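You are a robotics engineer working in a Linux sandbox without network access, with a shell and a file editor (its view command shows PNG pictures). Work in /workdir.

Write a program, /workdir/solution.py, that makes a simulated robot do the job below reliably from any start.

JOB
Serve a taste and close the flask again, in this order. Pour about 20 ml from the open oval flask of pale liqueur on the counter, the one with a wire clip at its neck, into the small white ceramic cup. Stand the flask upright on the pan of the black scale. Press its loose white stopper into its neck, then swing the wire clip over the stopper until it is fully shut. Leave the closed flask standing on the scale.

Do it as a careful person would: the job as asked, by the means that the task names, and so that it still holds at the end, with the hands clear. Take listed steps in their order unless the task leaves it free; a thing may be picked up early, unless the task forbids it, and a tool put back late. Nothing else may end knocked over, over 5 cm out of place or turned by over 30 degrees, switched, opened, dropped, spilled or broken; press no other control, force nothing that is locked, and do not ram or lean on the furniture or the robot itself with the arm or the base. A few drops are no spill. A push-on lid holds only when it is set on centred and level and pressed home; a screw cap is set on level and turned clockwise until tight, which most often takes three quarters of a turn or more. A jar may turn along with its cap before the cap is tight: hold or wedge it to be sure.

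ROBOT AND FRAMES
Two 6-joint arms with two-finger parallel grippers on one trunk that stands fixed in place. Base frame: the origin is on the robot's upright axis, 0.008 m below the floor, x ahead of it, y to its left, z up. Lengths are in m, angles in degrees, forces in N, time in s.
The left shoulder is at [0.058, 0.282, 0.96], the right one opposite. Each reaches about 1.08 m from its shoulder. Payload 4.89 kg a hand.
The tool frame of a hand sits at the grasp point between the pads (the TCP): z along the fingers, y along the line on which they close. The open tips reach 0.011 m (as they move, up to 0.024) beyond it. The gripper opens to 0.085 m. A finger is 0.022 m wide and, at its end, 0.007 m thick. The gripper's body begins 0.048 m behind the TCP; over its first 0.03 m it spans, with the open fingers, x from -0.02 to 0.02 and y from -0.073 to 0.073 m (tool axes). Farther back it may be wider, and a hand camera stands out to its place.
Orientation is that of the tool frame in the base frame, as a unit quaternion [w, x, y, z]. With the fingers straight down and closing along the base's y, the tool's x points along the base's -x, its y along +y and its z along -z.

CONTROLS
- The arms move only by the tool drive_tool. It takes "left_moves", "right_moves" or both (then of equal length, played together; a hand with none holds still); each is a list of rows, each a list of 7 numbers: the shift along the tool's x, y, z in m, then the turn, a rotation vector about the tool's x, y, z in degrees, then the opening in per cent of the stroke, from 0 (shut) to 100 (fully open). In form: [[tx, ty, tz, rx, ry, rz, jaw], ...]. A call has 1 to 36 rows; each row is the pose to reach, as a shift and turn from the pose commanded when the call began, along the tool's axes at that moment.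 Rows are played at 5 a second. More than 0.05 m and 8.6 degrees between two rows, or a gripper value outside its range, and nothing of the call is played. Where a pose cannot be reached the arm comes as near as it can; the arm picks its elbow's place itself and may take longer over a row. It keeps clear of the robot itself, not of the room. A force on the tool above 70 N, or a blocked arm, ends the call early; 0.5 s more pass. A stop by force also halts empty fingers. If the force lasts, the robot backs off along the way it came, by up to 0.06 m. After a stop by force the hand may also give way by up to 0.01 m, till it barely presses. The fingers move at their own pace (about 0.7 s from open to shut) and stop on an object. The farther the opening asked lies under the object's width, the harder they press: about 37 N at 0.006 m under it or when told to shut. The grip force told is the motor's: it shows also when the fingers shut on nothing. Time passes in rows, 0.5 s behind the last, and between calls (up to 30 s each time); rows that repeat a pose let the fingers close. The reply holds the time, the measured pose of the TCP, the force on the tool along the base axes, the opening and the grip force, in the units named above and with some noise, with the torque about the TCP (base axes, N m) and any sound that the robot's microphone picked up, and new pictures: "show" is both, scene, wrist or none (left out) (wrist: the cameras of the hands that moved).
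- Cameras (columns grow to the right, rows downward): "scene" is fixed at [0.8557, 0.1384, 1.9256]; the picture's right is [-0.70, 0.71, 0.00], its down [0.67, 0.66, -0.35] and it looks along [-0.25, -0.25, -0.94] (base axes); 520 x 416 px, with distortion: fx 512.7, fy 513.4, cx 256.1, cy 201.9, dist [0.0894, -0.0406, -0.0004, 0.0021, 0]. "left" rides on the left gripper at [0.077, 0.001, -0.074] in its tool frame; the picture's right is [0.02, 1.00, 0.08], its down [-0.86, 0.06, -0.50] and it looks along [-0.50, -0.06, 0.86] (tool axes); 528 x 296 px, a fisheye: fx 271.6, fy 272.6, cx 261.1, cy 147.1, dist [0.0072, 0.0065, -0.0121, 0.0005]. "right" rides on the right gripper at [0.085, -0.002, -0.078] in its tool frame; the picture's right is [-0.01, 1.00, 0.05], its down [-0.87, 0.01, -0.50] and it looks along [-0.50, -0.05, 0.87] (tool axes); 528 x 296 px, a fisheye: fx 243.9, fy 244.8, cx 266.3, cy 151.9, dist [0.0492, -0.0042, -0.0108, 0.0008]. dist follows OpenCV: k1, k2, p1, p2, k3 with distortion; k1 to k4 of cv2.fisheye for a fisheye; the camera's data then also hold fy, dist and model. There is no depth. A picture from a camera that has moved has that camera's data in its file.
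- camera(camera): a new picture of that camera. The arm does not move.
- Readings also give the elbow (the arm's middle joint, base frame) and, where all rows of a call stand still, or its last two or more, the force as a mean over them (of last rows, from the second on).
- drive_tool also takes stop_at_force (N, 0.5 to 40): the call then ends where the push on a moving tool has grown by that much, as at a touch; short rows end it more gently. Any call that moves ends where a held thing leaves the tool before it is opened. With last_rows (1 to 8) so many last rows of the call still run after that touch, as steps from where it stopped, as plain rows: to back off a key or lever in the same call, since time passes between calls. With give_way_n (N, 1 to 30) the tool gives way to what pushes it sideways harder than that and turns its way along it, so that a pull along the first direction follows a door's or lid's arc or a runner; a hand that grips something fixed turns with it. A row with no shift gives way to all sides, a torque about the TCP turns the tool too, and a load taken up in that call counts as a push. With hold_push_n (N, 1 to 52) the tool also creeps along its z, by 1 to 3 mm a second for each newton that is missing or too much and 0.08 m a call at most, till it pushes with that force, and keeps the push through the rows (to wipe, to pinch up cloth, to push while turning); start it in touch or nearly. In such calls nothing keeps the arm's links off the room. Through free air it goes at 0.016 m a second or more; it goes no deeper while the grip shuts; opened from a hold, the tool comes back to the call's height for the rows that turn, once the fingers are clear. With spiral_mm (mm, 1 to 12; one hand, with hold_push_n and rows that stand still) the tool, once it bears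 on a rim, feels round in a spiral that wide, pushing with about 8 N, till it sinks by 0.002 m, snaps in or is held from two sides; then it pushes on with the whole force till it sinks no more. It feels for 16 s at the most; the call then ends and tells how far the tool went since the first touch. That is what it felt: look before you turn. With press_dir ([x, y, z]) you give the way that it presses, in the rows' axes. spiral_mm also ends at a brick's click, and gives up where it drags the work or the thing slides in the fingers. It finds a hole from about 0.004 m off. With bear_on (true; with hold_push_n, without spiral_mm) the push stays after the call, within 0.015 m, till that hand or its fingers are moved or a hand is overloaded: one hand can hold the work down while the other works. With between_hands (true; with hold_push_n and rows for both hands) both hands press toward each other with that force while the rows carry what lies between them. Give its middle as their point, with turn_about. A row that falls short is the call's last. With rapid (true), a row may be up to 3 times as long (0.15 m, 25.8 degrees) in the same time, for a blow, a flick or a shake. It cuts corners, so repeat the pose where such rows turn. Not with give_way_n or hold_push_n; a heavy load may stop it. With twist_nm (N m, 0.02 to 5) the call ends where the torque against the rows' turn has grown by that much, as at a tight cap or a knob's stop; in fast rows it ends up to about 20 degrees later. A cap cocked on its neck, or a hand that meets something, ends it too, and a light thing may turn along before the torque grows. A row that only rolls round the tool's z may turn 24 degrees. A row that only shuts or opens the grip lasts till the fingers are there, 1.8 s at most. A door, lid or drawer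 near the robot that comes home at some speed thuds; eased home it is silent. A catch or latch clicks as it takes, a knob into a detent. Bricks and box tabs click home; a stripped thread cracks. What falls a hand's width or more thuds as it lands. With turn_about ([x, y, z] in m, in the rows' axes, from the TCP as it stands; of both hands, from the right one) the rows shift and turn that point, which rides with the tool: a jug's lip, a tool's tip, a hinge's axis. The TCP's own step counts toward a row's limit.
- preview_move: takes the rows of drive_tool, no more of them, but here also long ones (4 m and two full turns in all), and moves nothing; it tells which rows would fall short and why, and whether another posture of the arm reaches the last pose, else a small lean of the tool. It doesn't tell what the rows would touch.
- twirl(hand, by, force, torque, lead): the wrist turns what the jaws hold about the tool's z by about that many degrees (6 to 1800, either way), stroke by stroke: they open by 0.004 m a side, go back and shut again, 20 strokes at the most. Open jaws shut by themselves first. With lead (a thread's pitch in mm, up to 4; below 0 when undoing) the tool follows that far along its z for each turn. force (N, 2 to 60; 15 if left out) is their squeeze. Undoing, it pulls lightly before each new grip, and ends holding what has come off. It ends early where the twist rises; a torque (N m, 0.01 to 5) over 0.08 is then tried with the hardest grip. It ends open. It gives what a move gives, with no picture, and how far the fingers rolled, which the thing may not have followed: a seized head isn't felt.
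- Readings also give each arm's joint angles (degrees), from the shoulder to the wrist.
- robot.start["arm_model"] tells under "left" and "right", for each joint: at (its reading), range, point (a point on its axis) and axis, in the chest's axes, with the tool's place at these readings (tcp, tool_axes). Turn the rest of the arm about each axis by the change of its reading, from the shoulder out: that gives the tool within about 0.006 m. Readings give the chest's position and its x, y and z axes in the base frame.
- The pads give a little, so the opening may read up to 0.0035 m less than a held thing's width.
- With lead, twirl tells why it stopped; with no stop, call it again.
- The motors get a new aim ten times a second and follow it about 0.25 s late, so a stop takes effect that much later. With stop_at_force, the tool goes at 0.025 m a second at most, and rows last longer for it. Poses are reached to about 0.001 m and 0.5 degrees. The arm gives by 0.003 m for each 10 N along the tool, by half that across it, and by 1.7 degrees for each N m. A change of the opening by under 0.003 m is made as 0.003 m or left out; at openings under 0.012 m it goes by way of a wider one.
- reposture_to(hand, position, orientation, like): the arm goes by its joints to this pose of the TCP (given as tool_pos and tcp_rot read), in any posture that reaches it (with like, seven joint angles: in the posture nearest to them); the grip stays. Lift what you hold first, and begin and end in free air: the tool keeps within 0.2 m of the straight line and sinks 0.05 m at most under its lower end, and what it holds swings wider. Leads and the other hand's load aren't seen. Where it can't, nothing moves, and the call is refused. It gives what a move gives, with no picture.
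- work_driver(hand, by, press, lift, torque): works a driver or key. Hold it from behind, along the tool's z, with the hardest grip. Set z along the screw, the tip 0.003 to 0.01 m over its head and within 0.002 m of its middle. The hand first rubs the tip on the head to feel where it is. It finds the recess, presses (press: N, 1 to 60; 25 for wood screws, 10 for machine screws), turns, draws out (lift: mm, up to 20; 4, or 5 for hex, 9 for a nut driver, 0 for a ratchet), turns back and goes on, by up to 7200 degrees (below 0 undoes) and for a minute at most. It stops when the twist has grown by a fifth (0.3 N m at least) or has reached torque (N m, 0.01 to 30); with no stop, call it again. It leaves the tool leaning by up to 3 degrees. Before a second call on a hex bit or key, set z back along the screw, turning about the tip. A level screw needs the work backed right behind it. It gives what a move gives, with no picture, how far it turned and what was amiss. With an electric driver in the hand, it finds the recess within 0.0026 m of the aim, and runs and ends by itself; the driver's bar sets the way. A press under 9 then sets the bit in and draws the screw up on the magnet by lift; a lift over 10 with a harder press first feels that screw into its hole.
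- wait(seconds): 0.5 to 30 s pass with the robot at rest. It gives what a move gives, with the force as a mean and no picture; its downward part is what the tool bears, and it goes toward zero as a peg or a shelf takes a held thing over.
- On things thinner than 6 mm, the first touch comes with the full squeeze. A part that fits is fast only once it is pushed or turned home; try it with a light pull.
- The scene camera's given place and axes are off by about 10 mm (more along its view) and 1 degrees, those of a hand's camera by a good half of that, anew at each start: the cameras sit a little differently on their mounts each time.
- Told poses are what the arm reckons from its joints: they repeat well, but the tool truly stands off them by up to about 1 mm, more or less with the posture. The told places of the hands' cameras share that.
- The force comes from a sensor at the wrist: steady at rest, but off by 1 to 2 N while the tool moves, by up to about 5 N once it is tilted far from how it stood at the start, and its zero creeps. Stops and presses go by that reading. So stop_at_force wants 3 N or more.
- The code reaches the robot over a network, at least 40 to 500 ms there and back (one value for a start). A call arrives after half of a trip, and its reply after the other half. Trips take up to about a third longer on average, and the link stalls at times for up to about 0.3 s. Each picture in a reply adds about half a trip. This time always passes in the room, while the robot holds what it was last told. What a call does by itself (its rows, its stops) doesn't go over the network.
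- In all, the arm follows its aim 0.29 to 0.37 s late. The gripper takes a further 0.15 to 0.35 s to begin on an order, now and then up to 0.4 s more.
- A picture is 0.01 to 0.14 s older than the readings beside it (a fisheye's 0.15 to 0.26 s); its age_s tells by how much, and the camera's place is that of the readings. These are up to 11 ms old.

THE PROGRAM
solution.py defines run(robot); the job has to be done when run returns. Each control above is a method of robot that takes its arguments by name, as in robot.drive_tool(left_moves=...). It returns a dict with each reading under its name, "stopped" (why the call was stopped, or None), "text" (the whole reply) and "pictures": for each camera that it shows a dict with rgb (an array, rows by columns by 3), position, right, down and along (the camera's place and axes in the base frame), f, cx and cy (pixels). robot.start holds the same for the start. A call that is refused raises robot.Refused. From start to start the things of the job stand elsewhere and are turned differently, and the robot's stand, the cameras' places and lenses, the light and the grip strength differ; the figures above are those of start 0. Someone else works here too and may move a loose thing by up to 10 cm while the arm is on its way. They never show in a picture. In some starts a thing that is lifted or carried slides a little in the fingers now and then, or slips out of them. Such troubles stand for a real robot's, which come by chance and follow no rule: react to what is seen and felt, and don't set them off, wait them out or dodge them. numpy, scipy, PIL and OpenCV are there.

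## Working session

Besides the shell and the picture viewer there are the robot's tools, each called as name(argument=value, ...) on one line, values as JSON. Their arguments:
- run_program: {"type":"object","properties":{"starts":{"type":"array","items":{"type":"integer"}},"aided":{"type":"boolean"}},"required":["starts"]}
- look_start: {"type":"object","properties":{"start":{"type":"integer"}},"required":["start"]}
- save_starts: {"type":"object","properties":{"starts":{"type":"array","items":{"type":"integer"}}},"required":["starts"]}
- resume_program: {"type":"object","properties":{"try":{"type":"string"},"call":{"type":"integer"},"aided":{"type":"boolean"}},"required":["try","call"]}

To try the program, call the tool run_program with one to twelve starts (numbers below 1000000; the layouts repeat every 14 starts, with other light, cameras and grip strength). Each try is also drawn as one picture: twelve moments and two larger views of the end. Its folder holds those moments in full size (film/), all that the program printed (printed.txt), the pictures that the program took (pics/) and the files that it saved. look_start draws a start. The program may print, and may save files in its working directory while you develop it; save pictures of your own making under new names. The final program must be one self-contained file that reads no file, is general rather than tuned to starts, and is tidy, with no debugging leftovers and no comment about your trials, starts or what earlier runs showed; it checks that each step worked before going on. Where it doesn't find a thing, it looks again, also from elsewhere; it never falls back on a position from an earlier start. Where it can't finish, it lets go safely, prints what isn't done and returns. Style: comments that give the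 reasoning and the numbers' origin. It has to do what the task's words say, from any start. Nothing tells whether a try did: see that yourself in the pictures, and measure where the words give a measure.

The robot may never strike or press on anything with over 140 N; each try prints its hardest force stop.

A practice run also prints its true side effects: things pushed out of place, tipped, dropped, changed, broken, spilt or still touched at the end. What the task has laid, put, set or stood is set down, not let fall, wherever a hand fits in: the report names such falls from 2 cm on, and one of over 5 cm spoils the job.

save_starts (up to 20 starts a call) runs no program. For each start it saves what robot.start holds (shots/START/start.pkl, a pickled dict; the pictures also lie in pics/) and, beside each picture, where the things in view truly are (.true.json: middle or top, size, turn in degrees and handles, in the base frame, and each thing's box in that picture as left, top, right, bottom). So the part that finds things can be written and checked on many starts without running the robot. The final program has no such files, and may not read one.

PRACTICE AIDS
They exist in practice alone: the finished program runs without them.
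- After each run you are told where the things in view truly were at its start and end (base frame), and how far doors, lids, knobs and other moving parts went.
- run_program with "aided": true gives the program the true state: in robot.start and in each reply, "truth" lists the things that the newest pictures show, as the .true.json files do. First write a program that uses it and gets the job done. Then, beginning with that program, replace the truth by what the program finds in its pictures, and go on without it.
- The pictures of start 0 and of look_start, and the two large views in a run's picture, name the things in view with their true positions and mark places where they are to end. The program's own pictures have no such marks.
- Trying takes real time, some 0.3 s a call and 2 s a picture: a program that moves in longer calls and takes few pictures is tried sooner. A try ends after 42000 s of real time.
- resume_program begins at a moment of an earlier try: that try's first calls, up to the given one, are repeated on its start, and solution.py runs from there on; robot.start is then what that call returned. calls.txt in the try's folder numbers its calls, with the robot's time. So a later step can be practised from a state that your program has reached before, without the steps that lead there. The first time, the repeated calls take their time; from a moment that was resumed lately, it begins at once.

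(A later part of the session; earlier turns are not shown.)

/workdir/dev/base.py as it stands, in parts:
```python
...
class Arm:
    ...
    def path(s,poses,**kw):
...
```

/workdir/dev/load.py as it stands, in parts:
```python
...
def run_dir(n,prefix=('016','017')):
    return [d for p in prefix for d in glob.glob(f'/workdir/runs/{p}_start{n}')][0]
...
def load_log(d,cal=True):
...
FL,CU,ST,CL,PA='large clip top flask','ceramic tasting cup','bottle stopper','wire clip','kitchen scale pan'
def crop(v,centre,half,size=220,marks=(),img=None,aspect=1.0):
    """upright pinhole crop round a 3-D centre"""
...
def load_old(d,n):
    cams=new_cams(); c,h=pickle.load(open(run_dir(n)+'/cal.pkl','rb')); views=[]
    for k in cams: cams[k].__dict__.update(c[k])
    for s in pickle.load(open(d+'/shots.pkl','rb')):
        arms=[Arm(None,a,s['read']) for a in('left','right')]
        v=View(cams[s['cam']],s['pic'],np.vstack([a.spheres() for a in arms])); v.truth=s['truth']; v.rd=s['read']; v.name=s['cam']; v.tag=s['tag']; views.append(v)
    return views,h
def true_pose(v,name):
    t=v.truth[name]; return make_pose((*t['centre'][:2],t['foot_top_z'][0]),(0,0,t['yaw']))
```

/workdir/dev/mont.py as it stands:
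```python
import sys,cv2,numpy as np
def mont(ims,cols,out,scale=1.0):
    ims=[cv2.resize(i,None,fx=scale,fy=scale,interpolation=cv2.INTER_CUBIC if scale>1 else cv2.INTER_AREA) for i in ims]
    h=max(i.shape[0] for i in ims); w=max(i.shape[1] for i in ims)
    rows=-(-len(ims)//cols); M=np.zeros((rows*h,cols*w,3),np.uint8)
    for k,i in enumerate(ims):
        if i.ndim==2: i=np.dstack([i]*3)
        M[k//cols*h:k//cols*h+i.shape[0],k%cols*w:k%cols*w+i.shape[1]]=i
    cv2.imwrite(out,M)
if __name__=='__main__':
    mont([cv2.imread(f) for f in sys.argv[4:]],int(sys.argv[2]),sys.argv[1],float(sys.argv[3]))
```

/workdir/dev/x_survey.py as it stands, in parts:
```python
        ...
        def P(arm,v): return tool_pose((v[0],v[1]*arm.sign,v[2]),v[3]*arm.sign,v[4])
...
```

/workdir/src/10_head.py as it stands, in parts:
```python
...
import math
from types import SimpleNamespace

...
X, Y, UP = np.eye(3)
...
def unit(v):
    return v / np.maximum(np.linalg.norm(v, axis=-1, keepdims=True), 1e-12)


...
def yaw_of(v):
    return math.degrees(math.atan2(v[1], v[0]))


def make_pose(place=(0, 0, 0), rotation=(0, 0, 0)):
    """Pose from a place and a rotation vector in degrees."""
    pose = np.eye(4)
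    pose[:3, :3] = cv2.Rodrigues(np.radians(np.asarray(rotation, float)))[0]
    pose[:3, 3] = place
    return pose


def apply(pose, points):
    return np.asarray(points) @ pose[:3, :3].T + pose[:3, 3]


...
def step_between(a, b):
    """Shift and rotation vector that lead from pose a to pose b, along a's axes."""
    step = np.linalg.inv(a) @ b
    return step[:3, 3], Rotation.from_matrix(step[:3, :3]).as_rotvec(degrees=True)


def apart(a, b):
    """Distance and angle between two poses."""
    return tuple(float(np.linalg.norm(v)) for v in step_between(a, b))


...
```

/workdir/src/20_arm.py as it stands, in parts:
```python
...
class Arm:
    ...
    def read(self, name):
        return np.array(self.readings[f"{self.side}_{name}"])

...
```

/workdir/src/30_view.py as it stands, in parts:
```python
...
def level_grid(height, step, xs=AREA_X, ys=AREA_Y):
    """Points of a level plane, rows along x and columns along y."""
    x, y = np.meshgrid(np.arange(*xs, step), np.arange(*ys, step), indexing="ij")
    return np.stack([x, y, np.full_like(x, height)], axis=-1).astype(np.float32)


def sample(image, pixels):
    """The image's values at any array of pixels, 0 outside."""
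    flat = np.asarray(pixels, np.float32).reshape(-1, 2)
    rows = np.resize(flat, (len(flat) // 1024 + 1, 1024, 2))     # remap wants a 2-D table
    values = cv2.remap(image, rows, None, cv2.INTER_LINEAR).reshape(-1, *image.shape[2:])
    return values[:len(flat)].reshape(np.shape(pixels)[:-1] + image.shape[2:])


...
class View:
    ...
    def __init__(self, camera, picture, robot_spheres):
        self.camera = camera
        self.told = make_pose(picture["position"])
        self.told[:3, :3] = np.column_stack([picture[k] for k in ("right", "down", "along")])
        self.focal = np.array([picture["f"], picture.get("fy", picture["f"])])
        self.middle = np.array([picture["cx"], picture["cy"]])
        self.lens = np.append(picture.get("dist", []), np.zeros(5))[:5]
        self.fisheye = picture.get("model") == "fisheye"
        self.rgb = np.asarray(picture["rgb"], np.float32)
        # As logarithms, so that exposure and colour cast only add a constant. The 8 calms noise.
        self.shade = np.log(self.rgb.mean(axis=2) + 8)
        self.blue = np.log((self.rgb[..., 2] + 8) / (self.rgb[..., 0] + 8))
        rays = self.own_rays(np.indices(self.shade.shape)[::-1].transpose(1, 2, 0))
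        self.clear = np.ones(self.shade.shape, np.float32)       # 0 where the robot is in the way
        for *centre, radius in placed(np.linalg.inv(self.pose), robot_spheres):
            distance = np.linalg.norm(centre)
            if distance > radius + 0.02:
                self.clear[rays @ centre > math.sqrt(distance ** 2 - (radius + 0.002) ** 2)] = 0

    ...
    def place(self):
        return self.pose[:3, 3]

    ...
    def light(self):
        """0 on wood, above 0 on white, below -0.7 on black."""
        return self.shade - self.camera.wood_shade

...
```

View /workdir/pics/m.png

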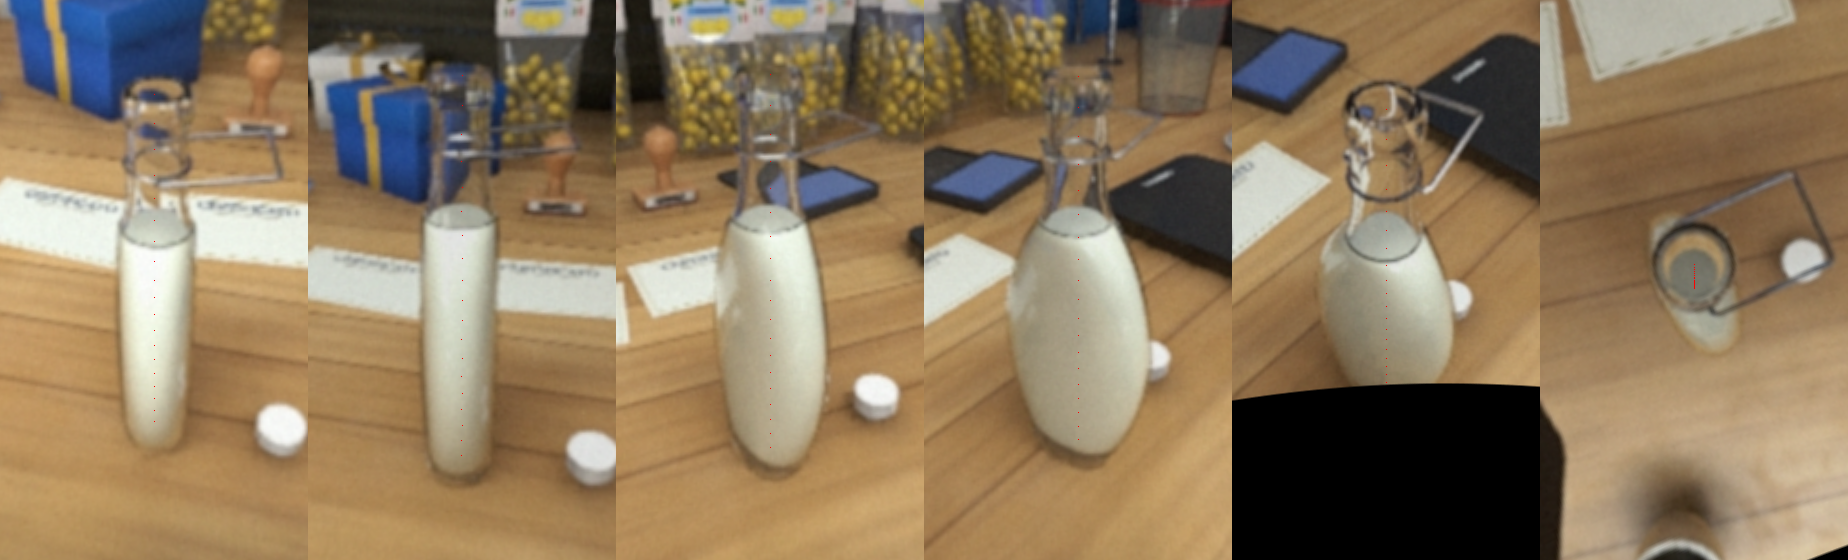

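```bash
cd /workdir && cat > src/40_things.py <<'E'
# -------------------------------------------------------------------------------------- things

def ring(z, half_x, half_y=None):
    """A closed level ellipse round the upright axis."""
    t = np.linspace(0, 2 * np.pi, 33)
    return np.column_stack([half_x * np.cos(t), (half_y or half_x) * np.sin(t), 0 * t + z])


def slab(z, half_x, half_y, corner):
    """A level rectangle with round corners."""
    points = ring(z, corner)
    return points + np.where(points >= 0, 1, -1) * (half_x - corner, half_y - corner, 0)


class Shape:
    """How a thing looks: a convex body, whose outline is an edge in any picture, and thin lines.

    The origin is the middle of its foot."""

    def __init__(self, name, body, lines=()):
        self.name, self.body = name, np.vstack(body)
        self.points = np.vstack([self.body, *lines])
        ends = len(self.body) + np.cumsum([0] + [len(line) for line in lines])
        self.lines = [np.arange(a, b) for a, b in zip(ends, ends[1:])]

    def strokes(self, points, view):
        """Spots 3 px apart on outline and lines, each between two of the placed points.

        Gives their two numbers, the share of the way between them, and whether it's a line."""
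        rays = points[:len(self.body)] - view.place
        axes = np.linalg.svd(rays.mean(axis=0)[None])[2]
        flat = (rays @ axes[1:].T / (rays @ axes[0])[:, None]).astype(np.float32)
        hull = cv2.convexHull(flat, returnPoints=False)[:, 0]
        spots = []
        for number, line in enumerate([np.append(hull, hull[0]), *self.lines]):
            steps = np.linalg.norm(np.diff(view.pixels(points[line]), axis=0), axis=1)
            way = np.append(0, np.cumsum(steps))
            at = np.interp(np.arange(0, way[-1], 3), way, np.arange(len(line)))
            first = np.minimum(at.astype(int), len(line) - 2)
            spots.append((line[first], line[first + 1], at - first, np.full(len(at), number > 0)))
        return [np.concatenate(column) for column in zip(*spots)]


# Sizes as measured in close-ups; each thing's own size is fitted as a factor on them.
# The flask's x is its wide axis and the clip's hinge; the open clip stands out along -y.
FLASK_HEIGHT, LIP_RADIUS, FLASK_THICKNESS = 0.182, 0.0112, 0.0335
HINGE_HEIGHT, CLIP_REACH, CLIP_WIDTH, CLIP_OPEN = 0.156, 0.0405, 0.0324, 85
FLASK_BODY = [(0.006, 0.017, 0.012), (0.025, 0.028, 0.0145), (0.045, 0.033, 0.015),   # z, half
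              (0.065, 0.034, 0.015), (0.085, 0.0325, 0.015), (0.105, 0.028, 0.015),   # width, half
              (0.13, 0.016, 0.013)]                                                   # thickness
CUP_HEIGHT, CUP_RADIUS = 0.058, 0.025
STOPPER_HEIGHT, STOPPER_RADIUS, PLUG_LENGTH = 0.017, 0.012, 0.006
SCALE_HEIGHT, SCALE_HALVES, PAN_SHIFT = 0.018, (0.11, 0.085), 0.018


def clip_wire(angle):
    """The clip's four corners at this angle from upright (shut)."""
    bar = make_pose(rotation=angle * X)[:3, 2] * CLIP_REACH
    side = X * (CLIP_WIDTH / 2 - 0.0013)         # the wire is 2.6 mm thick
    return UP * HINGE_HEIGHT + np.array([side, side + bar, bar - side, -side])


def flask_shape(clip_angle):
    return Shape("flask", [ring(*row) for row in FLASK_BODY],
                 [ring(*FLASK_BODY[-1]), ring(HINGE_HEIGHT, 0.0125),
                  ring(FLASK_HEIGHT - 0.002, LIP_RADIUS - 0.001), clip_wire(clip_angle)])


FLASK = flask_shape(CLIP_OPEN)
CUP = Shape("cup", [ring(0.002, 0.016), ring(0.012, 0.021), ring(0.03, 0.0235),
                    ring(CUP_HEIGHT - 0.001, CUP_RADIUS)], [ring(CUP_HEIGHT, CUP_RADIUS - 0.0015)])
STOPPER = Shape("stopper", [ring(PLUG_LENGTH, STOPPER_RADIUS), ring(STOPPER_HEIGHT, STOPPER_RADIUS)])
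SCALE = Shape("scale", [slab(z, *SCALE_HALVES, 0.02) for z in (0.002, SCALE_HEIGHT - 0.002)])


class Thing:
    """A shape at a pose. `support` (0 to 1) tells how clearly the pictures show it there."""

    def __init__(self, shape, pose, size=1.0, support=0.0):
        self.shape, self.pose, self.size, self.support = shape, pose, size, support

    def spot(self, points):
        """Points of its shape in the base frame."""
        return apply(self.pose, np.asarray(points) * self.size)

    def changed(self, change):
        """Shifted and turned along its own axes (three numbers each), and grown by a share."""
        middle = make_pose(UP * self.shape.points[:, 2].mean())
        pose = self.pose @ middle @ make_pose(change[:3], change[3:6]) @ np.linalg.inv(middle)
        return Thing(self.shape, pose, self.size * (1 + change[6]))


ACROSS = np.arange(-30, 30.1, 0.5)               # pixels across an expected edge or line


def evidence(thing, view, changes):
    """How much each place across the thing's edges and lines looks like one (0 to 1), and by
    how many pixels each of the changes moves these."""
    points = thing.spot(thing.shape.points)
    a, b, share, thin = thing.shape.strokes(points, view)

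    def pixels(moved, ahead=0.0):
        return view.pixels(moved[a] + (moved[b] - moved[a]) * (share[:, None] + ahead))

    middles = pixels(points)
    normals = unit(pixels(points, 0.01) - middles) @ [[0, 1], [-1, 0]]
    moves = [((pixels(thing.changed(change / 20).spot(thing.shape.points)) - middles)
              * normals).sum(axis=1) * 20 for change in changes]
    across = middles[:, None] + ACROSS[:, None] * normals[:, None]
    values = sample(np.dstack([view.shade, 1.5 * view.blue]), across)
    values = ndimage.gaussian_filter1d(values, 1.0, axis=1)
    step = np.roll(values, 2, axis=1) - np.roll(values, -2, axis=1)
    before, after = (values - np.roll(values, by, axis=1) for by in (5, -5))
    contrast = np.where(thin[:, None], np.maximum((before * after).sum(axis=2), 0),
                        (step ** 2).sum(axis=2))
    clear = ndimage.minimum_filter1d(sample(view.clear, across), 11, axis=1, mode="constant") > 0.99
    seen = clear[:, len(ACROSS) // 2]
    # Wood grain has a contrast of about 0.04, the liqueur against wood one of 0.2.
    return (clear * contrast / (contrast + 0.18 ** 2))[seen], np.transpose(moves)[seen]


def fit(thing, views, spans, rounds=(1, 0.4, 0.2)):
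    """The thing, changed by up to about `spans` so that it lies best on the pictures' edges."""
    chance = np.random.default_rng(0)
    for shrink in rounds:
        changes = np.diag(spans)[np.nonzero(spans)] * shrink
        table, moves = (np.vstack(part) for part in
                        zip(*(evidence(thing, view, changes) for view in views)))
        if len(table) < 8:
            return Thing(thing.shape, thing.pose, thing.size)
        table = table - ndimage.uniform_filter1d(table, 33, axis=1)     # a busy ground counts 0
        # Try many changes at once, and go on trying round the best ones.
        tries = chance.uniform(-1, 1, (1200, len(changes)))
        for _ in range(7):
            columns = 2 * (tries @ moves.T - ACROSS[0])
            rows = np.broadcast_to(np.arange(len(table)), columns.shape)
            scores = sample(table.astype(np.float32), np.stack([columns, rows], axis=-1)).mean(axis=1)
            best = tries[np.argsort(0.01 * (tries ** 2).mean(axis=1) - scores)[:20]]
            mix = chance.normal(0, 0.25, (200, len(best)))
            tries = np.vstack([best, best[:5].repeat(40, axis=0) + mix @ (best - best.mean(axis=0))])
        thing = thing.changed(best[:5].mean(axis=0) @ changes)
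        thing.support = float(scores.max())
    return thing


E
cat > dev/t2.py <<'E'
import sys; sys.path.insert(0,'dev')
from load import *
ims=[]
for n in range(14):
    views,cams,h,truth,log=load_log(run_dir(n)); out=[]
    for nm,sh in((FL,FLASK),(CU,CUP),(PA,SCALE)):
        if nm==PA:
            t=truth[PA]; P=make_pose((*t['top'][:2],h),(0,0,t['yaw']+90))@make_pose((-0.018,0,0))
        else: P=true_pose(views[-1],nm); P[2,3]=h
        t0=time.time(); T=fit(Thing(sh,P),views,(0.006,0.006,0,0,0,0 if nm==CU else 10 if nm==FL else 3,0.04)); s,r=step_between(P,T.pose)
        out.append('%s d %s yaw %5.1f size %.3f sup %.2f t %.1f'%(sh.name,np.round((T.pose-P)[:2,3]*1000,1),r[2],T.size,T.support,time.time()-t0))
    print(n,*out,sep=' | ')
E
python dev/t2.py
```

```text
0 | flask d [ 0.6 -0.1] yaw  -0.2 size 1.003 sup 0.26 t 0.2 | cup d [0.9 1. ] yaw  -0.0 size 1.006 sup 0.41 t 0.1 | scale d [ 1.4 -1.1] yaw  -0.3 size 0.979 sup 0.48 t 0.2
1 | flask d [ 0.9 -0.2] yaw  -1.3 size 1.000 sup 0.25 t 0.2 | cup d [-0.5  0.4] yaw   0.0 size 0.995 sup 0.48 t 0.1 | scale d [ 2.5 -1. ] yaw   0.1 size 0.980 sup 0.46 t 0.1
2 | flask d [-0.5  1.1] yaw   0.1 size 0.998 sup 0.28 t 0.2 | cup d [-0. -0.] yaw   0.0 size 1.000 sup 0.52 t 0.1 | scale d [2. 1.] yaw  -0.5 size 0.980 sup 0.45 t 0.1
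3 | flask d [1.9 0.8] yaw  -1.4 size 1.001 sup 0.22 t 0.2 | cup d [0.1 1. ] yaw  -0.0 size 1.002 sup 0.41 t 0.1 | scale d [4.  0.5] yaw   0.4 size 0.984 sup 0.45 t 0.1
4 | flask d [-0.2 -0.8] yaw   0.0 size 0.999 sup 0.31 t 0.2 | cup d [-1.5 -0.2] yaw  -0.0 size 1.000 sup 0.50 t 0.1 | scale d [ 0.6 -1.9] yaw  -0.3 size 0.982 sup 0.45 t 0.1
5 | flask d [-0.4 -0.6] yaw  -0.4 size 1.001 sup 0.29 t 0.2 | cup d [-1.1 -1. ] yaw   0.0 size 1.005 sup 0.49 t 0.1 | scale d [ 0.5 -0.5] yaw  -0.3 size 0.975 sup 0.48 t 0.2
6 | flask d [0.8 1.2] yaw   0.7 size 1.004 sup 0.24 t 0.2 | cup d [-1.3  1.7] yaw  -0.0 size 1.006 sup 0.37 t 0.1 | scale d [ 2.1 -0.4] yaw   0.2 size 0.985 sup 0.48 t 0.2
7 | flask d [-0.5  0.9] yaw   0.8 size 1.003 sup 0.28 t 0.2 | cup d [-0.9 -0.3] yaw   0.0 size 1.007 sup 0.47 t 0.1 | scale d [1.1 0.1] yaw   0.5 size 0.979 sup 0.48 t 0.1
8 | flask d [-0.1  0.5] yaw  -0.3 size 1.002 sup 0.24 t 0.2 | cup d [-0.7  0.6] yaw   0.0 size 1.001 sup 0.42 t 0.1 | scale d [ 1.8 -0.1] yaw   0.2 size 0.980 sup 0.48 t 0.2
9 | flask d [ 1.  -0.2] yaw  -0.5 size 0.997 sup 0.25 t 0.2 | cup d [-0. -0.] yaw   0.0 size 1.000 sup 0.41 t 0.1 | scale d [1.9 0.1] yaw  -0.1 size 0.975 sup 0.45 t 0.1
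10 | flask d [-1.8 -0.3] yaw   0.7 size 0.996 sup 0.24 t 0.2 | cup d [-3.4  0. ] yaw  -0.0 size 0.993 sup 0.28 t 0.1 | scale d [1.2 0.4] yaw   0.1 size 0.969 sup 0.48 t 0.1
11 | flask d [-0.   0.7] yaw   0.6 size 1.004 sup 0.30 t 0.2 | cup d [-0.8  0.7] yaw   0.0 size 1.009 sup 0.54 t 0.1 | scale d [ 0.8 -0.7] yaw   0.3 size 0.982 sup 0.46 t 0.1
12 | flask d [0.8 0.6] yaw  -0.5 size 1.001 sup 0.25 t 0.2 | cup d [0.1 0.4] yaw   0.0 size 1.005 sup 0.49 t 0.1 | scale d [1.  0.8] yaw   0.1 size 0.980 sup 0.43 t 0.1
13 | flask d [-0.8  0.8] yaw  -0.6 size 1.003 sup 0.26 t 0.2 | cup d [-0.8  0.2] yaw  -0.0 size 0.999 sup 0.39 t 0.1 | scale d [ 1.  -0.3] yaw  -0.4 size 0.979 sup 0.49 t 0.2
```

```bash
cd /workdir && cat >> src/40_things.py <<'E'
def filled(views, points):
    """How pale places are in nearly all views: where one sees wood through it, a place is empty."""
    pale = np.sort([np.where(view.at(view.clear, points) > 0.99, view.at(view.pale, points), np.nan)
                    for view in views], axis=0)
    return np.where(np.isnan(pale[2]), 0, pale[:2].mean(axis=0))        # fewer views tell nothing


E
cat > dev/t3.py <<'E'
import sys; sys.path.insert(0,'dev')
from load import *
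ims=[]
for n in (2,4,6,10,12,13):
    views,cams,h,truth,log=load_log(run_dir(n))
    for z in (0.012,0.04,0.075,0.12,0.18):
        F=filled(views,level_grid(h+z,0.004)); ims.append(np.clip(F*170+50,0,255).astype(np.uint8)[::-1,::-1].copy())
mont(ims,5,'pics/m.png')
E
python dev/t3.py
```

```text
(no output)
```

View /workdir/pics/m.png

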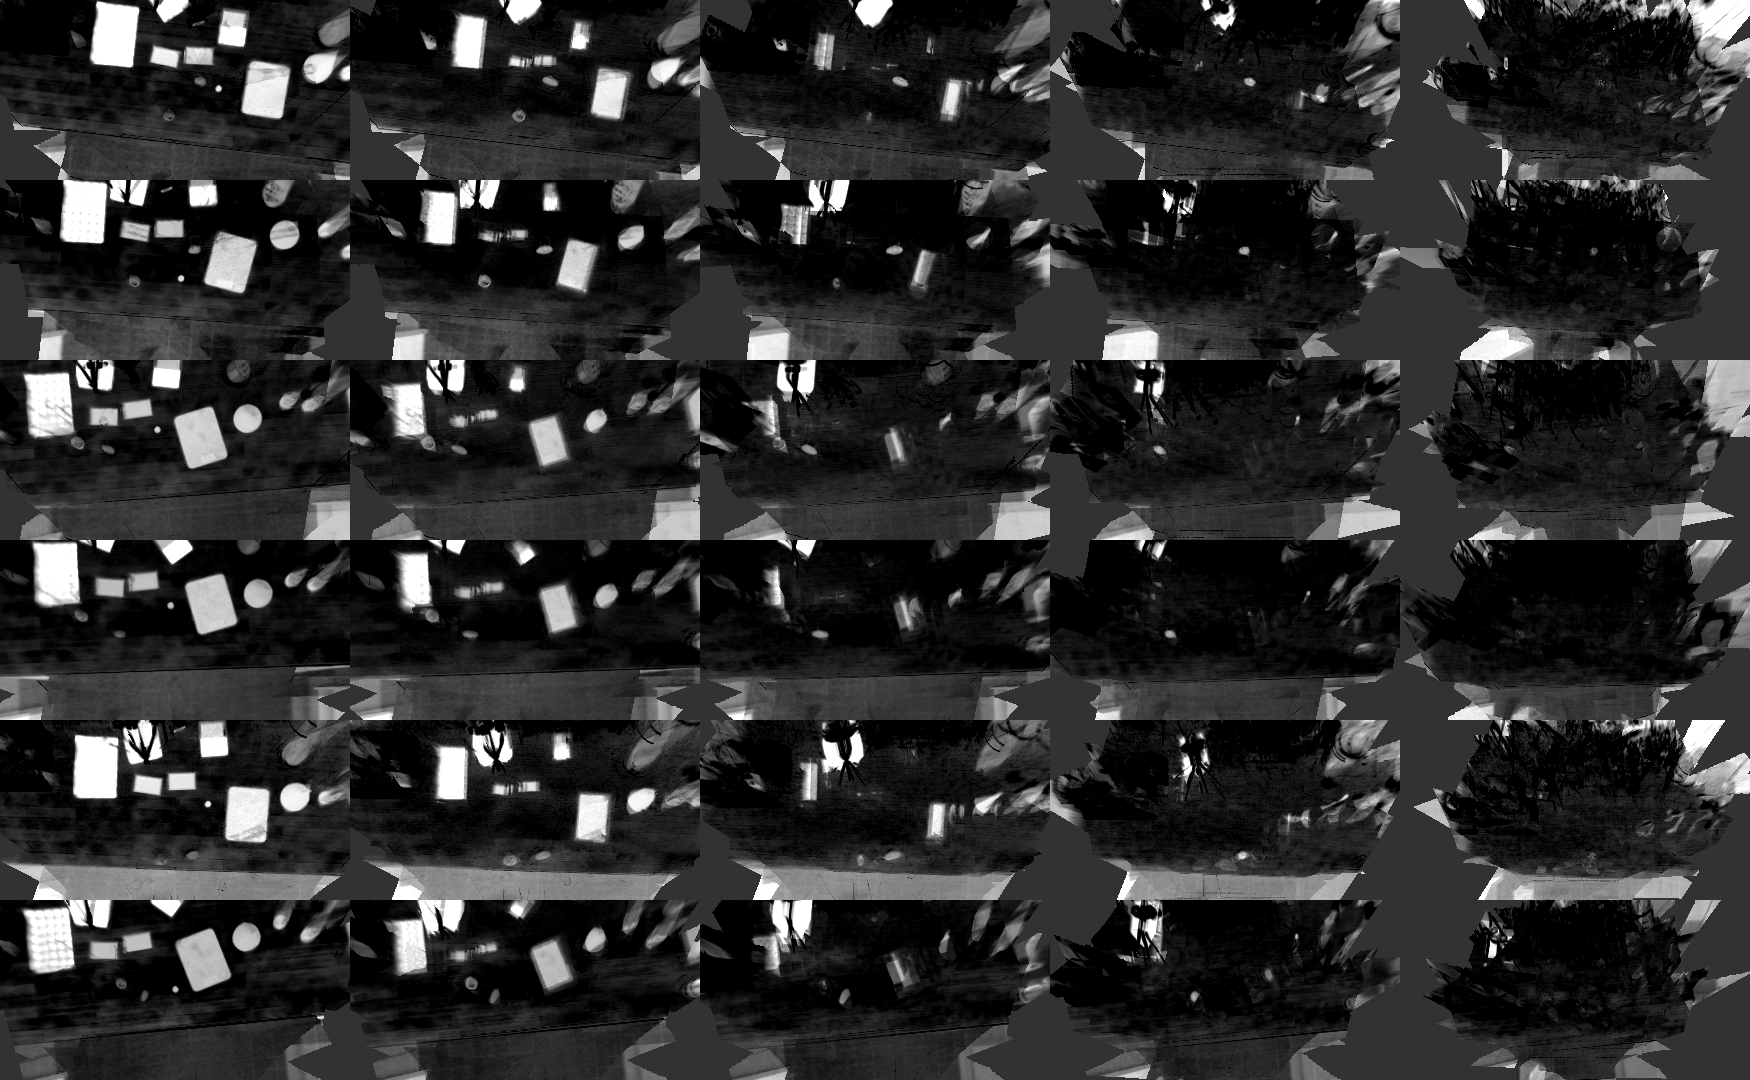

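```bash
cd /workdir && python - <<'E'
s=open('src/40_things.py').read()
a=s.index('def filled')
s=s[:a]+'''def agreed(views, image_of, points, share):
    """What the views show at these places, as the value that this share of them stays under.

    It is 0 where fewer than three views see a place."""
    values = np.sort([np.where(view.at(view.clear, points) > 0.99, view.at(image_of(view), points),
                               np.nan) for view in views], axis=0)
    count = np.isfinite(values).sum(axis=0)
    chosen = np.take_along_axis(values, (share * count).astype(int)[None], axis=0)[0]
    return np.where(count >= 3, chosen, 0).astype(np.float32)


# What gives a thing away in the level plane at some height, where all views agree on it: a disc
# that stands out from a ring round it. The flask is pale at its shoulder, the cup dark within a
# white rim, the stopper white and the scale black. Then the turns to try and the least support.
Sign = namedtuple("Sign", "height disc ring image_of share yaws least")
SIGNS = {
    "flask": Sign(0.115, 0.014, (0.028, 0.04), lambda v: v.pale.clip(0, 0.7), 0.15,
                  range(0, 360, 30), 0.13),
    "cup": Sign(CUP_HEIGHT, 0.018, (0.021, 0.026), lambda v: -v.light.clip(-0.5, 0.3), 0.5,
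                [0], 0.22),
    "stopper": Sign(STOPPER_HEIGHT, 0.01, (0.016, 0.025),
                    lambda v: v.pale.clip(0, 1) + v.light.clip(-1, 0.4), 0.4, [0], 0.3),
    "scale": Sign(SCALE_HEIGHT, 0.08, (0.13, 0.16), lambda v: -v.light.clip(-1, -0.4), 0.5,
                  range(0, 180, 12), 0.25)}


def search(shape, views, counter):
    """The thing of this shape, wherever it stands at that height, or None."""
    sign, step = SIGNS[shape.name], 0.0025
    grid = level_grid(counter + sign.height, step)
    reach = math.ceil(sign.ring[1] / step)
    radius = np.hypot(*np.mgrid[-reach:reach + 1, -reach:reach + 1]) * step
    disc, band = radius < sign.disc, (radius > sign.ring[0]) & (radius < sign.ring[1])
    score = cv2.filter2D(agreed(views, sign.image_of, grid, sign.share), -1,
                         disc / disc.sum() - band / band.sum())
    peaks = np.flatnonzero((score == ndimage.maximum_filter(score, reach)) & (score > score.max() / 2))
    slack, swing = 0.006 + sign.disc / 5, 0.6 * max(np.diff(sign.yaws), default=0)
    found = [fit(Thing(shape, make_pose((*grid.reshape(-1, 3)[peak, :2], counter), UP * yaw)), views,
                 (slack, slack, 0, 0, 0, swing, 0), rounds=(1,))
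             for peak in sorted(peaks, key=lambda k: -score.flat[k])[:5] for yaw in sign.yaws]
    found = [fit(thing, views, (slack, slack, 0, 0, 0, swing, 0.04))
             for thing in sorted(found, key=lambda thing: -thing.support)[:3]]
    found = [thing for thing in found if thing.support > sign.least and abs(thing.size - 1) < 0.12]
    return max(found, key=lambda thing: thing.support, default=None)


'''
open('src/40_things.py','w').write(s)
s=open('src/10_head.py').read()
s=s.replace('from types import','from collections import namedtuple\nfrom types import')
open('src/10_head.py','w').write(s)
E
cat > dev/t4.py <<'E'
import sys; sys.path.insert(0,'dev')
import load
from load import *
_fit=fit; seen=[]
def f(*a,**k):
    t=_fit(*a,**k); seen.append(t); return t
load.fit=f
for n in sys.argv[1:]:
    d=run_dir(int(n)) if n.isdigit() else n
    views,cams,h,truth,log=load_log(d); out=[]; res={}; views=views[:11]
    for nm,sh in((FL,FLASK),(CU,CUP),(ST,STOPPER),(PA,SCALE)):
        seen.clear(); t0=time.time(); T=search(sh,views,h)
        if T is None: out.append(sh.name+' NONE %.2f'%max(t.support for t in seen)); continue
        res[sh.name]=(T.pose,T.size)
        tr=views[-1].truth.get(nm); e=np.linalg.norm(T.pose[:2,3]-(tr.get('centre') or tr['top'])[:2])*1000 if tr else -1
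        far=max([t.support for t in seen if apart(t.pose,T.pose)[0]>0.03],default=0); rot=max([t.support for t in seen if apart(t.pose,T.pose)[1]>60],default=0)
        out.append('%s e %.1f sz %.3f sup %.2f/%.2f t%.0f'%(sh.name,e,T.size,T.support,far,time.time()-t0)+(' yaw %.1f rot %.2f'%((yaw_of(T.pose[:,0])-tr['yaw']+180)%360-180,rot) if nm==FL else ''))
    print(n,*out,sep=' | ',flush=True); pickle.dump(res,open(d+'/found.pkl','wb'))
E
export OMP_NUM_THREADS=1; python dev/t4.py 0 1 2 3 4 5 6 > /tmp/a & python dev/t4.py 7 8 9 10 11 12 13 > /tmp/b; wait; cat /tmp/a /tmp/b
```

```text
0 | flask e 0.7 sz 1.002 sup 0.26/0.17 t3 yaw -0.2 rot 0.21 | cup e 1.4 sz 1.000 sup 0.41/0.00 t0 | stopper e 0.8 sz 1.001 sup 0.53/0.31 t0 | scale e 16.7 sz 0.980 sup 0.48/0.22 t2
1 | flask e 1.0 sz 1.000 sup 0.24/0.19 t3 yaw -1.4 rot 0.19 | cup e 0.6 sz 1.000 sup 0.47/0.00 t0 | stopper e 0.9 sz 1.002 sup 0.58/0.32 t0 | scale e 16.0 sz 0.980 sup 0.46/0.19 t2
2 | flask e 1.1 sz 0.999 sup 0.28/0.10 t3 yaw -0.2 rot 0.23 | cup e 0.2 sz 1.000 sup 0.52/0.00 t0 | stopper e 1.2 sz 0.991 sup 0.58/0.31 t0 | scale e 16.2 sz 0.979 sup 0.45/0.20 t2
3 | flask e 1.9 sz 1.001 sup 0.22/0.10 t3 yaw -1.4 rot 0.18 | cup e 1.1 sz 1.000 sup 0.40/0.00 t0 | stopper e 1.4 sz 1.001 sup 0.60/0.28 t0 | scale e 14.0 sz 0.984 sup 0.45/0.21 t1
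4 | flask e 0.8 sz 1.000 sup 0.31/0.15 t3 yaw 0.3 rot 0.25 | cup e 1.5 sz 1.000 sup 0.50/0.00 t0 | stopper e 1.0 sz 1.000 sup 0.61/0.32 t0 | scale e 16.7 sz 0.983 sup 0.45/0.18 t1
5 | flask e 0.7 sz 1.001 sup 0.29/0.18 t3 yaw -0.2 rot 0.22 | cup e 1.4 sz 1.001 sup 0.49/0.05 t0 | stopper e 1.4 sz 1.000 sup 0.56/0.33 t0 | scale e 17.7 sz 0.975 sup 0.48/0.19 t1
6 | flask e 1.1 sz 1.006 sup 0.24/0.12 t3 yaw 1.3 rot 0.21 | cup e 2.1 sz 1.001 sup 0.37/0.14 t0 | stopper e 1.5 sz 0.999 sup 0.59/0.35 t0 | scale e 16.2 sz 0.986 sup 0.49/0.20 t1
7 | flask e 1.4 sz 1.003 sup 0.28/0.18 t3 yaw 1.3 rot 0.20 | cup e 1.1 sz 1.008 sup 0.47/0.00 t0 | stopper e 1.5 sz 1.000 sup 0.61/0.29 t0 | scale e 17.0 sz 0.978 sup 0.48/0.20 t1
8 | flask e 0.7 sz 1.003 sup 0.24/0.23 t3 yaw -0.9 rot 0.19 | cup e 0.8 sz 1.000 sup 0.42/0.08 t0 | stopper e 0.6 sz 0.999 sup 0.54/0.30 t0 | scale e 16.2 sz 0.980 sup 0.48/0.22 t2
9 | flask e 1.1 sz 0.997 sup 0.25/0.20 t3 yaw -0.2 rot 0.20 | cup e 0.5 sz 1.000 sup 0.41/0.00 t0 | stopper e 0.2 sz 1.000 sup 0.51/0.30 t0 | scale e 15.9 sz 0.975 sup 0.45/0.20 t2
10 | flask e 2.0 sz 0.997 sup 0.24/0.12 t3 yaw 0.7 rot 0.20 | cup e 3.7 sz 1.000 sup 0.28/0.08 t0 | stopper e 1.6 sz 1.002 sup 0.58/0.30 t0 | scale e 16.8 sz 0.969 sup 0.48/0.22 t2
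11 | flask e 0.6 sz 1.004 sup 0.30/0.09 t3 yaw 0.3 rot 0.23 | cup e 1.1 sz 1.001 sup 0.53/0.00 t0 | stopper e 1.5 sz 0.984 sup 0.60/0.34 t0 | scale e 17.6 sz 0.981 sup 0.46/0.20 t2
12 | flask e 0.9 sz 1.002 sup 0.25/0.10 t4 yaw -0.5 rot 0.17 | cup e 0.5 sz 1.000 sup 0.49/0.01 t0 | stopper e 0.6 sz 0.997 sup 0.57/0.32 t0 | scale e 17.1 sz 0.980 sup 0.43/0.18 t2
13 | flask e 1.0 sz 1.003 sup 0.26/0.12 t3 yaw -0.8 rot 0.20 | cup e 1.1 sz 1.000 sup 0.38/0.00 t0 | stopper e 0.8 sz 0.999 sup 0.58/0.32 t0 | scale e 17.4 sz 0.978 sup 0.48/0.22 t1
```

```bash
cd /workdir && cat > dev/t5.py <<'E'
import sys; sys.path.insert(0,'dev')
from load import *
D=[]
for n in (0,1,2,4,5,7,8,11,12):
    d=run_dir(n); views,cams,h,truth,log=load_log(d); D.append((views,pickle.load(open(d+'/found.pkl','rb')))); del log
def sup(shape):
    tot=[]
    for views,F in D:
        T=Thing(shape,F[shape.name][0]); tab=np.vstack([evidence(T,v,np.eye(7)[:1]*0.001)[0] for v in views])
        tab=tab-ndimage.uniform_filter1d(tab,33,axis=1); tot.append(tab[:,60].mean())
    return np.mean(tot)
def opt(make,p,steps=(0.001,0.0005,0.00025)):
    p=np.array(p,float); best=sup(make(p)); b0=best
    for st in steps:
        for k in range(len(p)):
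            for sg in(1,-1):
                moved=False
                for _ in range(6):
                    q=p.copy(); q[k]+=sg*st; s=sup(make(q))
                    if s>best: best,p,moved=s,q,True
                    else: break
                if moved: break
    print(np.round(p*1000,1),'%.3f -> %.3f'%(b0,best),flush=True); return p
tiny=[ring(0.05,1e-5),ring(0.05001,1e-5)]
if sys.argv[1]=='a':
    Z=[r[0] for r in FLASK_BODY]
    opt(lambda p:Shape('flask',[ring(z,p[2*i],p[2*i+1]) for i,z in enumerate([p[-2]]+Z[1:-1]+[p[-1]])]),[v for r in FLASK_BODY for v in r[1:]]+[Z[0],Z[-1]])
    opt(lambda p:Shape('scale',[slab(z,p[0],p[1],p[2]) for z in p[3:]]),[0.108,0.083,0.02,0.002,0.016])
else:
    opt(lambda p:Shape('flask',tiny,[ring(*p)]),FLASK_BODY[-1])
    opt(lambda p:Shape('flask',tiny,[ring(*p)]),(0.156,0.0125))
    opt(lambda p:Shape('flask',tiny,[ring(*p)]),(0.18,0.0102))
    opt(lambda p:Shape('flask',tiny,[np.array([[p[0],0,p[1]],[p[0],-p[2],p[3]],[-p[0],-p[2],p[3]],[-p[0],0,p[1]]])]),(0.0151,0.156,0.0403,0.1595))
    opt(lambda p:Shape('cup',[ring(0.002,p[0]),ring(0.012,p[1]),ring(0.03,p[2]),ring(p[3],p[4])]),(0.016,0.021,0.0235,0.057,0.025))
    opt(lambda p:Shape('cup',tiny,[ring(*p)]),(0.058,0.0235))
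    opt(lambda p:Shape('stopper',[ring(0,p[4]),ring(p[0],p[1]),ring(p[2],p[3])]),(0.006,0.012,0.017,0.012,0.007))
E
export OMP_NUM_THREADS=1; python dev/t5.py a > /tmp/a & python dev/t5.py b > /tmp/b; wait; cat /tmp/a /tmp/b
```

```text
[ 20.   12.2  28.5  15.5  33.   16.   34.2  15.8  32.5  15.5  27.8  15.5  10.2  10.2   7.8 129.8] 0.379 -> 0.417
[109.   83.2  18.8  12.5  16.2] 0.467 -> 0.521
[130.2  14.8  14. ] 0.065 -> 0.079
[155.2  10.8] 0.053 -> 0.122
[181.2   9.7] 0.241 -> 0.270
[ 15.4 156.2  40.3 159.5] 0.337 -> 0.342
[18.5 21.2 23.5 59.3 25.5] 0.399 -> 0.441
[57.8 23.5] 0.556 -> 0.558
[11.5 12.2 17.8 12.   5.8] 0.574 -> 0.587
```

```bash
cd /workdir && python - <<'E'
s=open('src/40_things.py').read()
a=s.index('FLASK_BODY = ['); b=s.index('CUP_HEIGHT, CUP_RADIUS =')
s=s[:a]+'''FLASK_BODY = [(0.008, 0.02, 0.012), (0.025, 0.0285, 0.0155), (0.045, 0.033, 0.016),   # z, half
              (0.065, 0.034, 0.016), (0.085, 0.0325, 0.0155), (0.105, 0.028, 0.0155),  # width, half
              (0.13, 0.014, 0.013)]                                                   # thickness
'''+s[b:]
s=s.replace('0.018, (0.11, 0.085), 0.018','0.018, (0.109, 0.083), 0.0165').replace('0.0405, 0.0324, 85','0.0405, 0.0334, 85')
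a=s.index('def flask_shape'); b=s.index('class Thing')
s=s[:a]+'''def flask_shape(clip_angle):
    lip = ring(FLASK_HEIGHT - 0.001, LIP_RADIUS - 0.0015)
    return Shape("flask", [ring(*row) for row in FLASK_BODY], [lip, clip_wire(clip_angle)])


FLASK = flask_shape(CLIP_OPEN)
CUP = Shape("cup", [ring(0.002, 0.0185), ring(0.012, 0.021), ring(0.03, 0.0235),
                    ring(CUP_HEIGHT + 0.001, CUP_RADIUS + 0.0005)], [ring(CUP_HEIGHT, CUP_RADIUS - 0.0015)])
STOPPER = Shape("stopper", [ring(z, STOPPER_RADIUS) for z in (0.01, STOPPER_HEIGHT + 0.0005)])
SCALE = Shape("scale", [slab(z, *SCALE_HALVES, 0.019) for z in (0.012, 0.016)])


'''+s[b:]
s=s.replace("np.arange(0, way[-1], 3), way","np.arange(0, way[-1], 2 if number else 3), way")
s=s.replace("Spots 3 px apart","Spots 2 or 3 px apart")
open('src/40_things.py','w').write(s)
E
export OMP_NUM_THREADS=1; python dev/t4.py 0 1 2 3 4 5 6 > /tmp/a & python dev/t4.py 7 8 9 10 11 12 13 > /tmp/b; wait; cat /tmp/a /tmp/b
cat > dev/t6.py <<'E'
import sys; sys.path.insert(0,'dev')
from load import *
views,h=load_old('runs/006_start5',5)
G=[55,55,55,55,55,56,56,58,58,58,59,60,60,62,63,70,71,75,77,85,87,98,101,105,0,0,0,0]
ims=[];pr=[]
for v,g in zip(views[10:],G):
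    T=fit(Thing(CUP,make_pose((0.855,-0.129,0.875))),[v],(0.004,0.004,0,0,0,0,0))
    if g in(0,56,58,63,71,77,87,101): continue
    im=crop(v,T.spot([0,0,0.04]),0.04,240); cv2.putText(im,str(g-55),(5,20),0,0.7,(0,255,255),2); ims.append(im)
print(T.pose[:3,3],T.support,v.place)
mont(ims[4:],5,'pics/m.png')
E
python dev/t6.py
```

```text
0 | flask e 1.1 sz 0.998 sup 0.33/0.18 t2 yaw -0.7 rot 0.26 | cup e 1.5 sz 1.000 sup 0.44/0.00 t0 | stopper e 0.4 sz 1.002 sup 0.53/0.36 t0 | scale e 17.4 sz 1.002 sup 0.54/0.20 t2
1 | flask e 0.9 sz 0.999 sup 0.36/0.22 t2 yaw -0.6 rot 0.22 | cup e 0.7 sz 0.999 sup 0.50/0.00 t0 | stopper e 0.5 sz 1.007 sup 0.58/0.34 t0 | scale e 16.7 sz 1.003 sup 0.52/0.27 t1
2 | flask e 1.2 sz 0.994 sup 0.38/0.11 t3 yaw 0.1 rot 0.26 | cup e 0.1 sz 1.000 sup 0.55/0.00 t0 | stopper e 1.6 sz 0.999 sup 0.59/0.38 t0 | scale e 17.9 sz 1.002 sup 0.51/0.17 t2
3 | flask e 1.8 sz 0.998 sup 0.31/0.16 t3 yaw -0.9 rot 0.23 | cup e 1.1 sz 1.000 sup 0.43/0.00 t0 | stopper e 1.2 sz 1.007 sup 0.60/0.35 t0 | scale e 15.5 sz 1.003 sup 0.53/0.19 t1
4 | flask e 0.9 sz 0.997 sup 0.40/0.17 t3 yaw 0.2 rot 0.29 | cup e 1.6 sz 1.000 sup 0.54/0.00 t0 | stopper e 1.2 sz 0.999 sup 0.62/0.38 t0 | scale e 17.7 sz 1.004 sup 0.52/0.20 t1
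5 | flask e 0.7 sz 1.000 sup 0.37/0.22 t2 yaw 0.2 rot 0.26 | cup e 1.5 sz 1.000 sup 0.52/0.05 t0 | stopper e 2.1 sz 1.002 sup 0.57/0.38 t0 | scale e 18.2 sz 1.000 sup 0.54/0.19 t1
6 | flask e 1.5 sz 1.003 sup 0.33/0.12 t2 yaw 0.7 rot 0.25 | cup e 2.2 sz 1.000 sup 0.38/0.11 t0 | stopper e 1.4 sz 1.000 sup 0.60/0.39 t0 | scale e 17.0 sz 1.007 sup 0.55/0.21 t1
7 | flask e 1.1 sz 1.001 sup 0.40/0.18 t2 yaw 0.3 rot 0.23 | cup e 1.0 sz 1.000 sup 0.51/0.00 t0 | stopper e 1.9 sz 1.000 sup 0.61/0.35 t0 | scale e 17.7 sz 1.002 sup 0.54/0.23 t1
8 | flask e 0.9 sz 1.000 sup 0.34/0.22 t2 yaw -0.6 rot 0.22 | cup e 1.0 sz 1.000 sup 0.44/0.09 t1 | stopper e 1.2 sz 0.999 sup 0.56/0.37 t0 | scale e 17.1 sz 1.002 sup 0.54/0.21 t1
9 | flask e 1.1 sz 0.994 sup 0.35/0.22 t2 yaw -0.3 rot 0.25 | cup e 0.6 sz 0.999 sup 0.44/0.00 t0 | stopper e 0.5 sz 1.000 sup 0.52/0.34 t0 | scale e 16.9 sz 0.999 sup 0.51/0.23 t2
10 | flask e 1.8 sz 0.996 sup 0.30/0.14 t2 yaw -0.1 rot 0.23 | cup e 4.3 sz 0.997 sup 0.28/0.07 t0 | stopper e 2.1 sz 1.018 sup 0.58/0.38 t0 | scale e 17.4 sz 0.996 sup 0.52/0.21 t2
11 | flask e 0.4 sz 1.000 sup 0.41/0.10 t2 yaw 0.1 rot 0.29 | cup e 1.1 sz 1.000 sup 0.57/0.00 t0 | stopper e 1.7 sz 0.991 sup 0.61/0.39 t0 | scale e 17.8 sz 1.006 sup 0.53/0.19 t1
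12 | flask e 0.8 sz 0.999 sup 0.34/0.13 t3 yaw -0.4 rot 0.21 | cup e 0.4 sz 1.000 sup 0.54/0.08 t0 | stopper e 1.2 sz 0.998 sup 0.59/0.36 t0 | scale e 18.0 sz 1.000 sup 0.49/0.22 t2
13 | flask e 1.0 sz 1.000 sup 0.35/0.13 t3 yaw -0.6 rot 0.25 | cup e 1.1 sz 1.000 sup 0.41/0.00 t0 | stopper e 1.3 sz 0.999 sup 0.60/0.38 t0 | scale e 18.0 sz 1.005 sup 0.55/0.23 t1
[ 0.8543 -0.1295  0.875 ] 0.43048378825187683 [ 0.7618 -0.1825  1.1329]
```

View /workdir/pics/m.png

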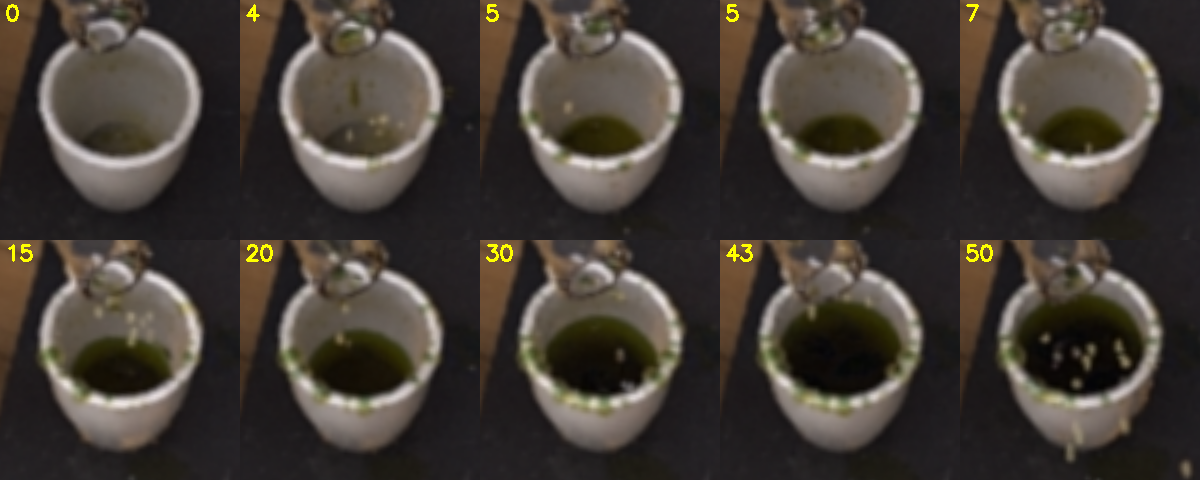

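```bash
cd /workdir && cat > dev/t6.py <<'E'
import sys; sys.path.insert(0,'dev')
from load import *
views,h=load_old('runs/006_start5',5)
G=[55,55,55,55,55,56,56,58,58,58,59,60,60,62,63,70,71,75,77,85,87,98,101,105]
for v,g in zip(views[10:],G):
    T=fit(Thing(CUP,make_pose((0.855,-0.129,0.8748))),[v],(0.004,0.004,0,0,0,0,0))
    az=np.radians(yaw_of(T.pose[:3,3]-v.place)+np.arange(-75,76,5)); best=[]
    zs=np.arange(0.002,0.056,0.00025)
    for dr in np.arange(-0.004,0.003,0.0005):
        r=np.interp(zs,[0.002,0.012,0.03,0.058],[0.0155,0.018,0.0205,0.022])+dr
        P=T.spot(np.stack([r[:,None]*np.cos(az),r[:,None]*np.sin(az),zs[:,None]+0*az],-1))
        q=P+(v.place-P)*((T.spot([0,0,0.058])[2]-P[...,2])/(v.place[2]-P[...,2]))[...,None]
        vis=np.linalg.norm(q-T.spot([0,0,0.058]),axis=-1)<0.02
        B=v.at(v.rgb[...,2],P); d=(B[12:]-B[:-12]); w=vis[:-12]; s=(d*w).sum(1)/np.maximum(w.sum(1),1); s[-25:]=0; k=s.argmax()
        best.append((s[k],zs[k+6],r[k+6],dr,B[k+16,12:19].mean(),B[max(k-4,0),12:19].mean()))
    b=max(best); print(g-55,np.round(T.pose[:2,3]*1000,1),'step %.0f z %.1f r %.1f dr %.1f  %.0f %.0f'%(b[0],b[1]*1000,b[2]*1000,b[3]*1000,b[4],b[5]),'| dr=-1: z %.2f'%(best[6][1]*1000))
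E
python dev/t6.py
```

```text
0 [ 854.4 -129.2] step 14 z 48.0 r 24.0 dr 2.5  99 63 | dr=-1: z 6.25
0 [ 854.5 -129.2] step 17 z 48.0 r 24.0 dr 2.5  123 80 | dr=-1: z 6.25
0 [ 854.5 -129.2] step 15 z 48.0 r 24.0 dr 2.5  109 73 | dr=-1: z 6.00
0 [ 854.4 -129.3] step 13 z 7.8 r 14.9 dr -2.0  61 48 | dr=-1: z 6.50
0 [ 854.2 -129.5] step 13 z 7.3 r 15.3 dr -1.5  59 44 | dr=-1: z 6.50
1 [ 854.1 -129.5] step 14 z 7.0 r 15.3 dr -1.5  63 46 | dr=-1: z 6.25
1 [ 854.2 -129.4] step 11 z 4.0 r 17.0 dr 1.0  51 41 | dr=-1: z 7.00
3 [ 854.4 -129.2] step 9 z 8.8 r 17.7 dr 0.5  78 67 | dr=-1: z 10.75
3 [ 854.4 -129.1] step 13 z 7.8 r 15.4 dr -1.5  72 65 | dr=-1: z 7.00
3 [ 854.3 -129.2] step 11 z 48.0 r 24.0 dr 2.5  96 72 | dr=-1: z 7.00
4 [ 854.1 -129.3] step 14 z 3.8 r 16.9 dr 1.0  64 52 | dr=-1: z 6.75
5 [ 854.4 -129.2] step 33 z 9.0 r 17.2 dr 0.0  65 14 | dr=-1: z 10.50
5 [ 854.1 -129.4] step 32 z 8.5 r 18.1 dr 1.0  64 14 | dr=-1: z 11.25
7 [ 854.1 -129.4] step 36 z 10.3 r 19.1 dr 1.5  71 12 | dr=-1: z 14.25
8 [ 854.1 -129.5] step 34 z 11.3 r 20.3 dr 2.5  82 31 | dr=-1: z 16.75
15 [ 854.1 -129.4] step 30 z 24.8 r 17.3 dr -2.5  87 37 | dr=-1: z 22.25
16 [ 854.1 -129.2] step 29 z 25.5 r 17.4 dr -2.5  70 18 | dr=-1: z 23.00
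20 [ 854.3 -129.2] step 33 z 28.0 r 18.2 dr -2.0  79 22 | dr=-1: z 26.25
22 [ 854.1 -129.4] step 33 z 23.5 r 20.1 dr 0.5  85 22 | dr=-1: z 26.00
30 [ 854.1 -129.4] step 34 z 36.8 r 18.9 dr -2.0  76 20 | dr=-1: z 34.75
32 [ 854.1 -129.4] step 35 z 37.0 r 19.4 dr -1.5  79 24 | dr=-1: z 36.00
43 [ 854.3 -129.4] step 32 z 44.5 r 20.3 dr -1.0  72 17 | dr=-1: z 44.50
46 [ 854.1 -129.3] step 27 z 40.5 r 23.6 dr 2.5  66 20 | dr=-1: z 46.50
50 [ 854.1 -129.5] step 33 z 48.0 r 21.0 dr -0.5  67 27 | dr=-1: z 48.00
```

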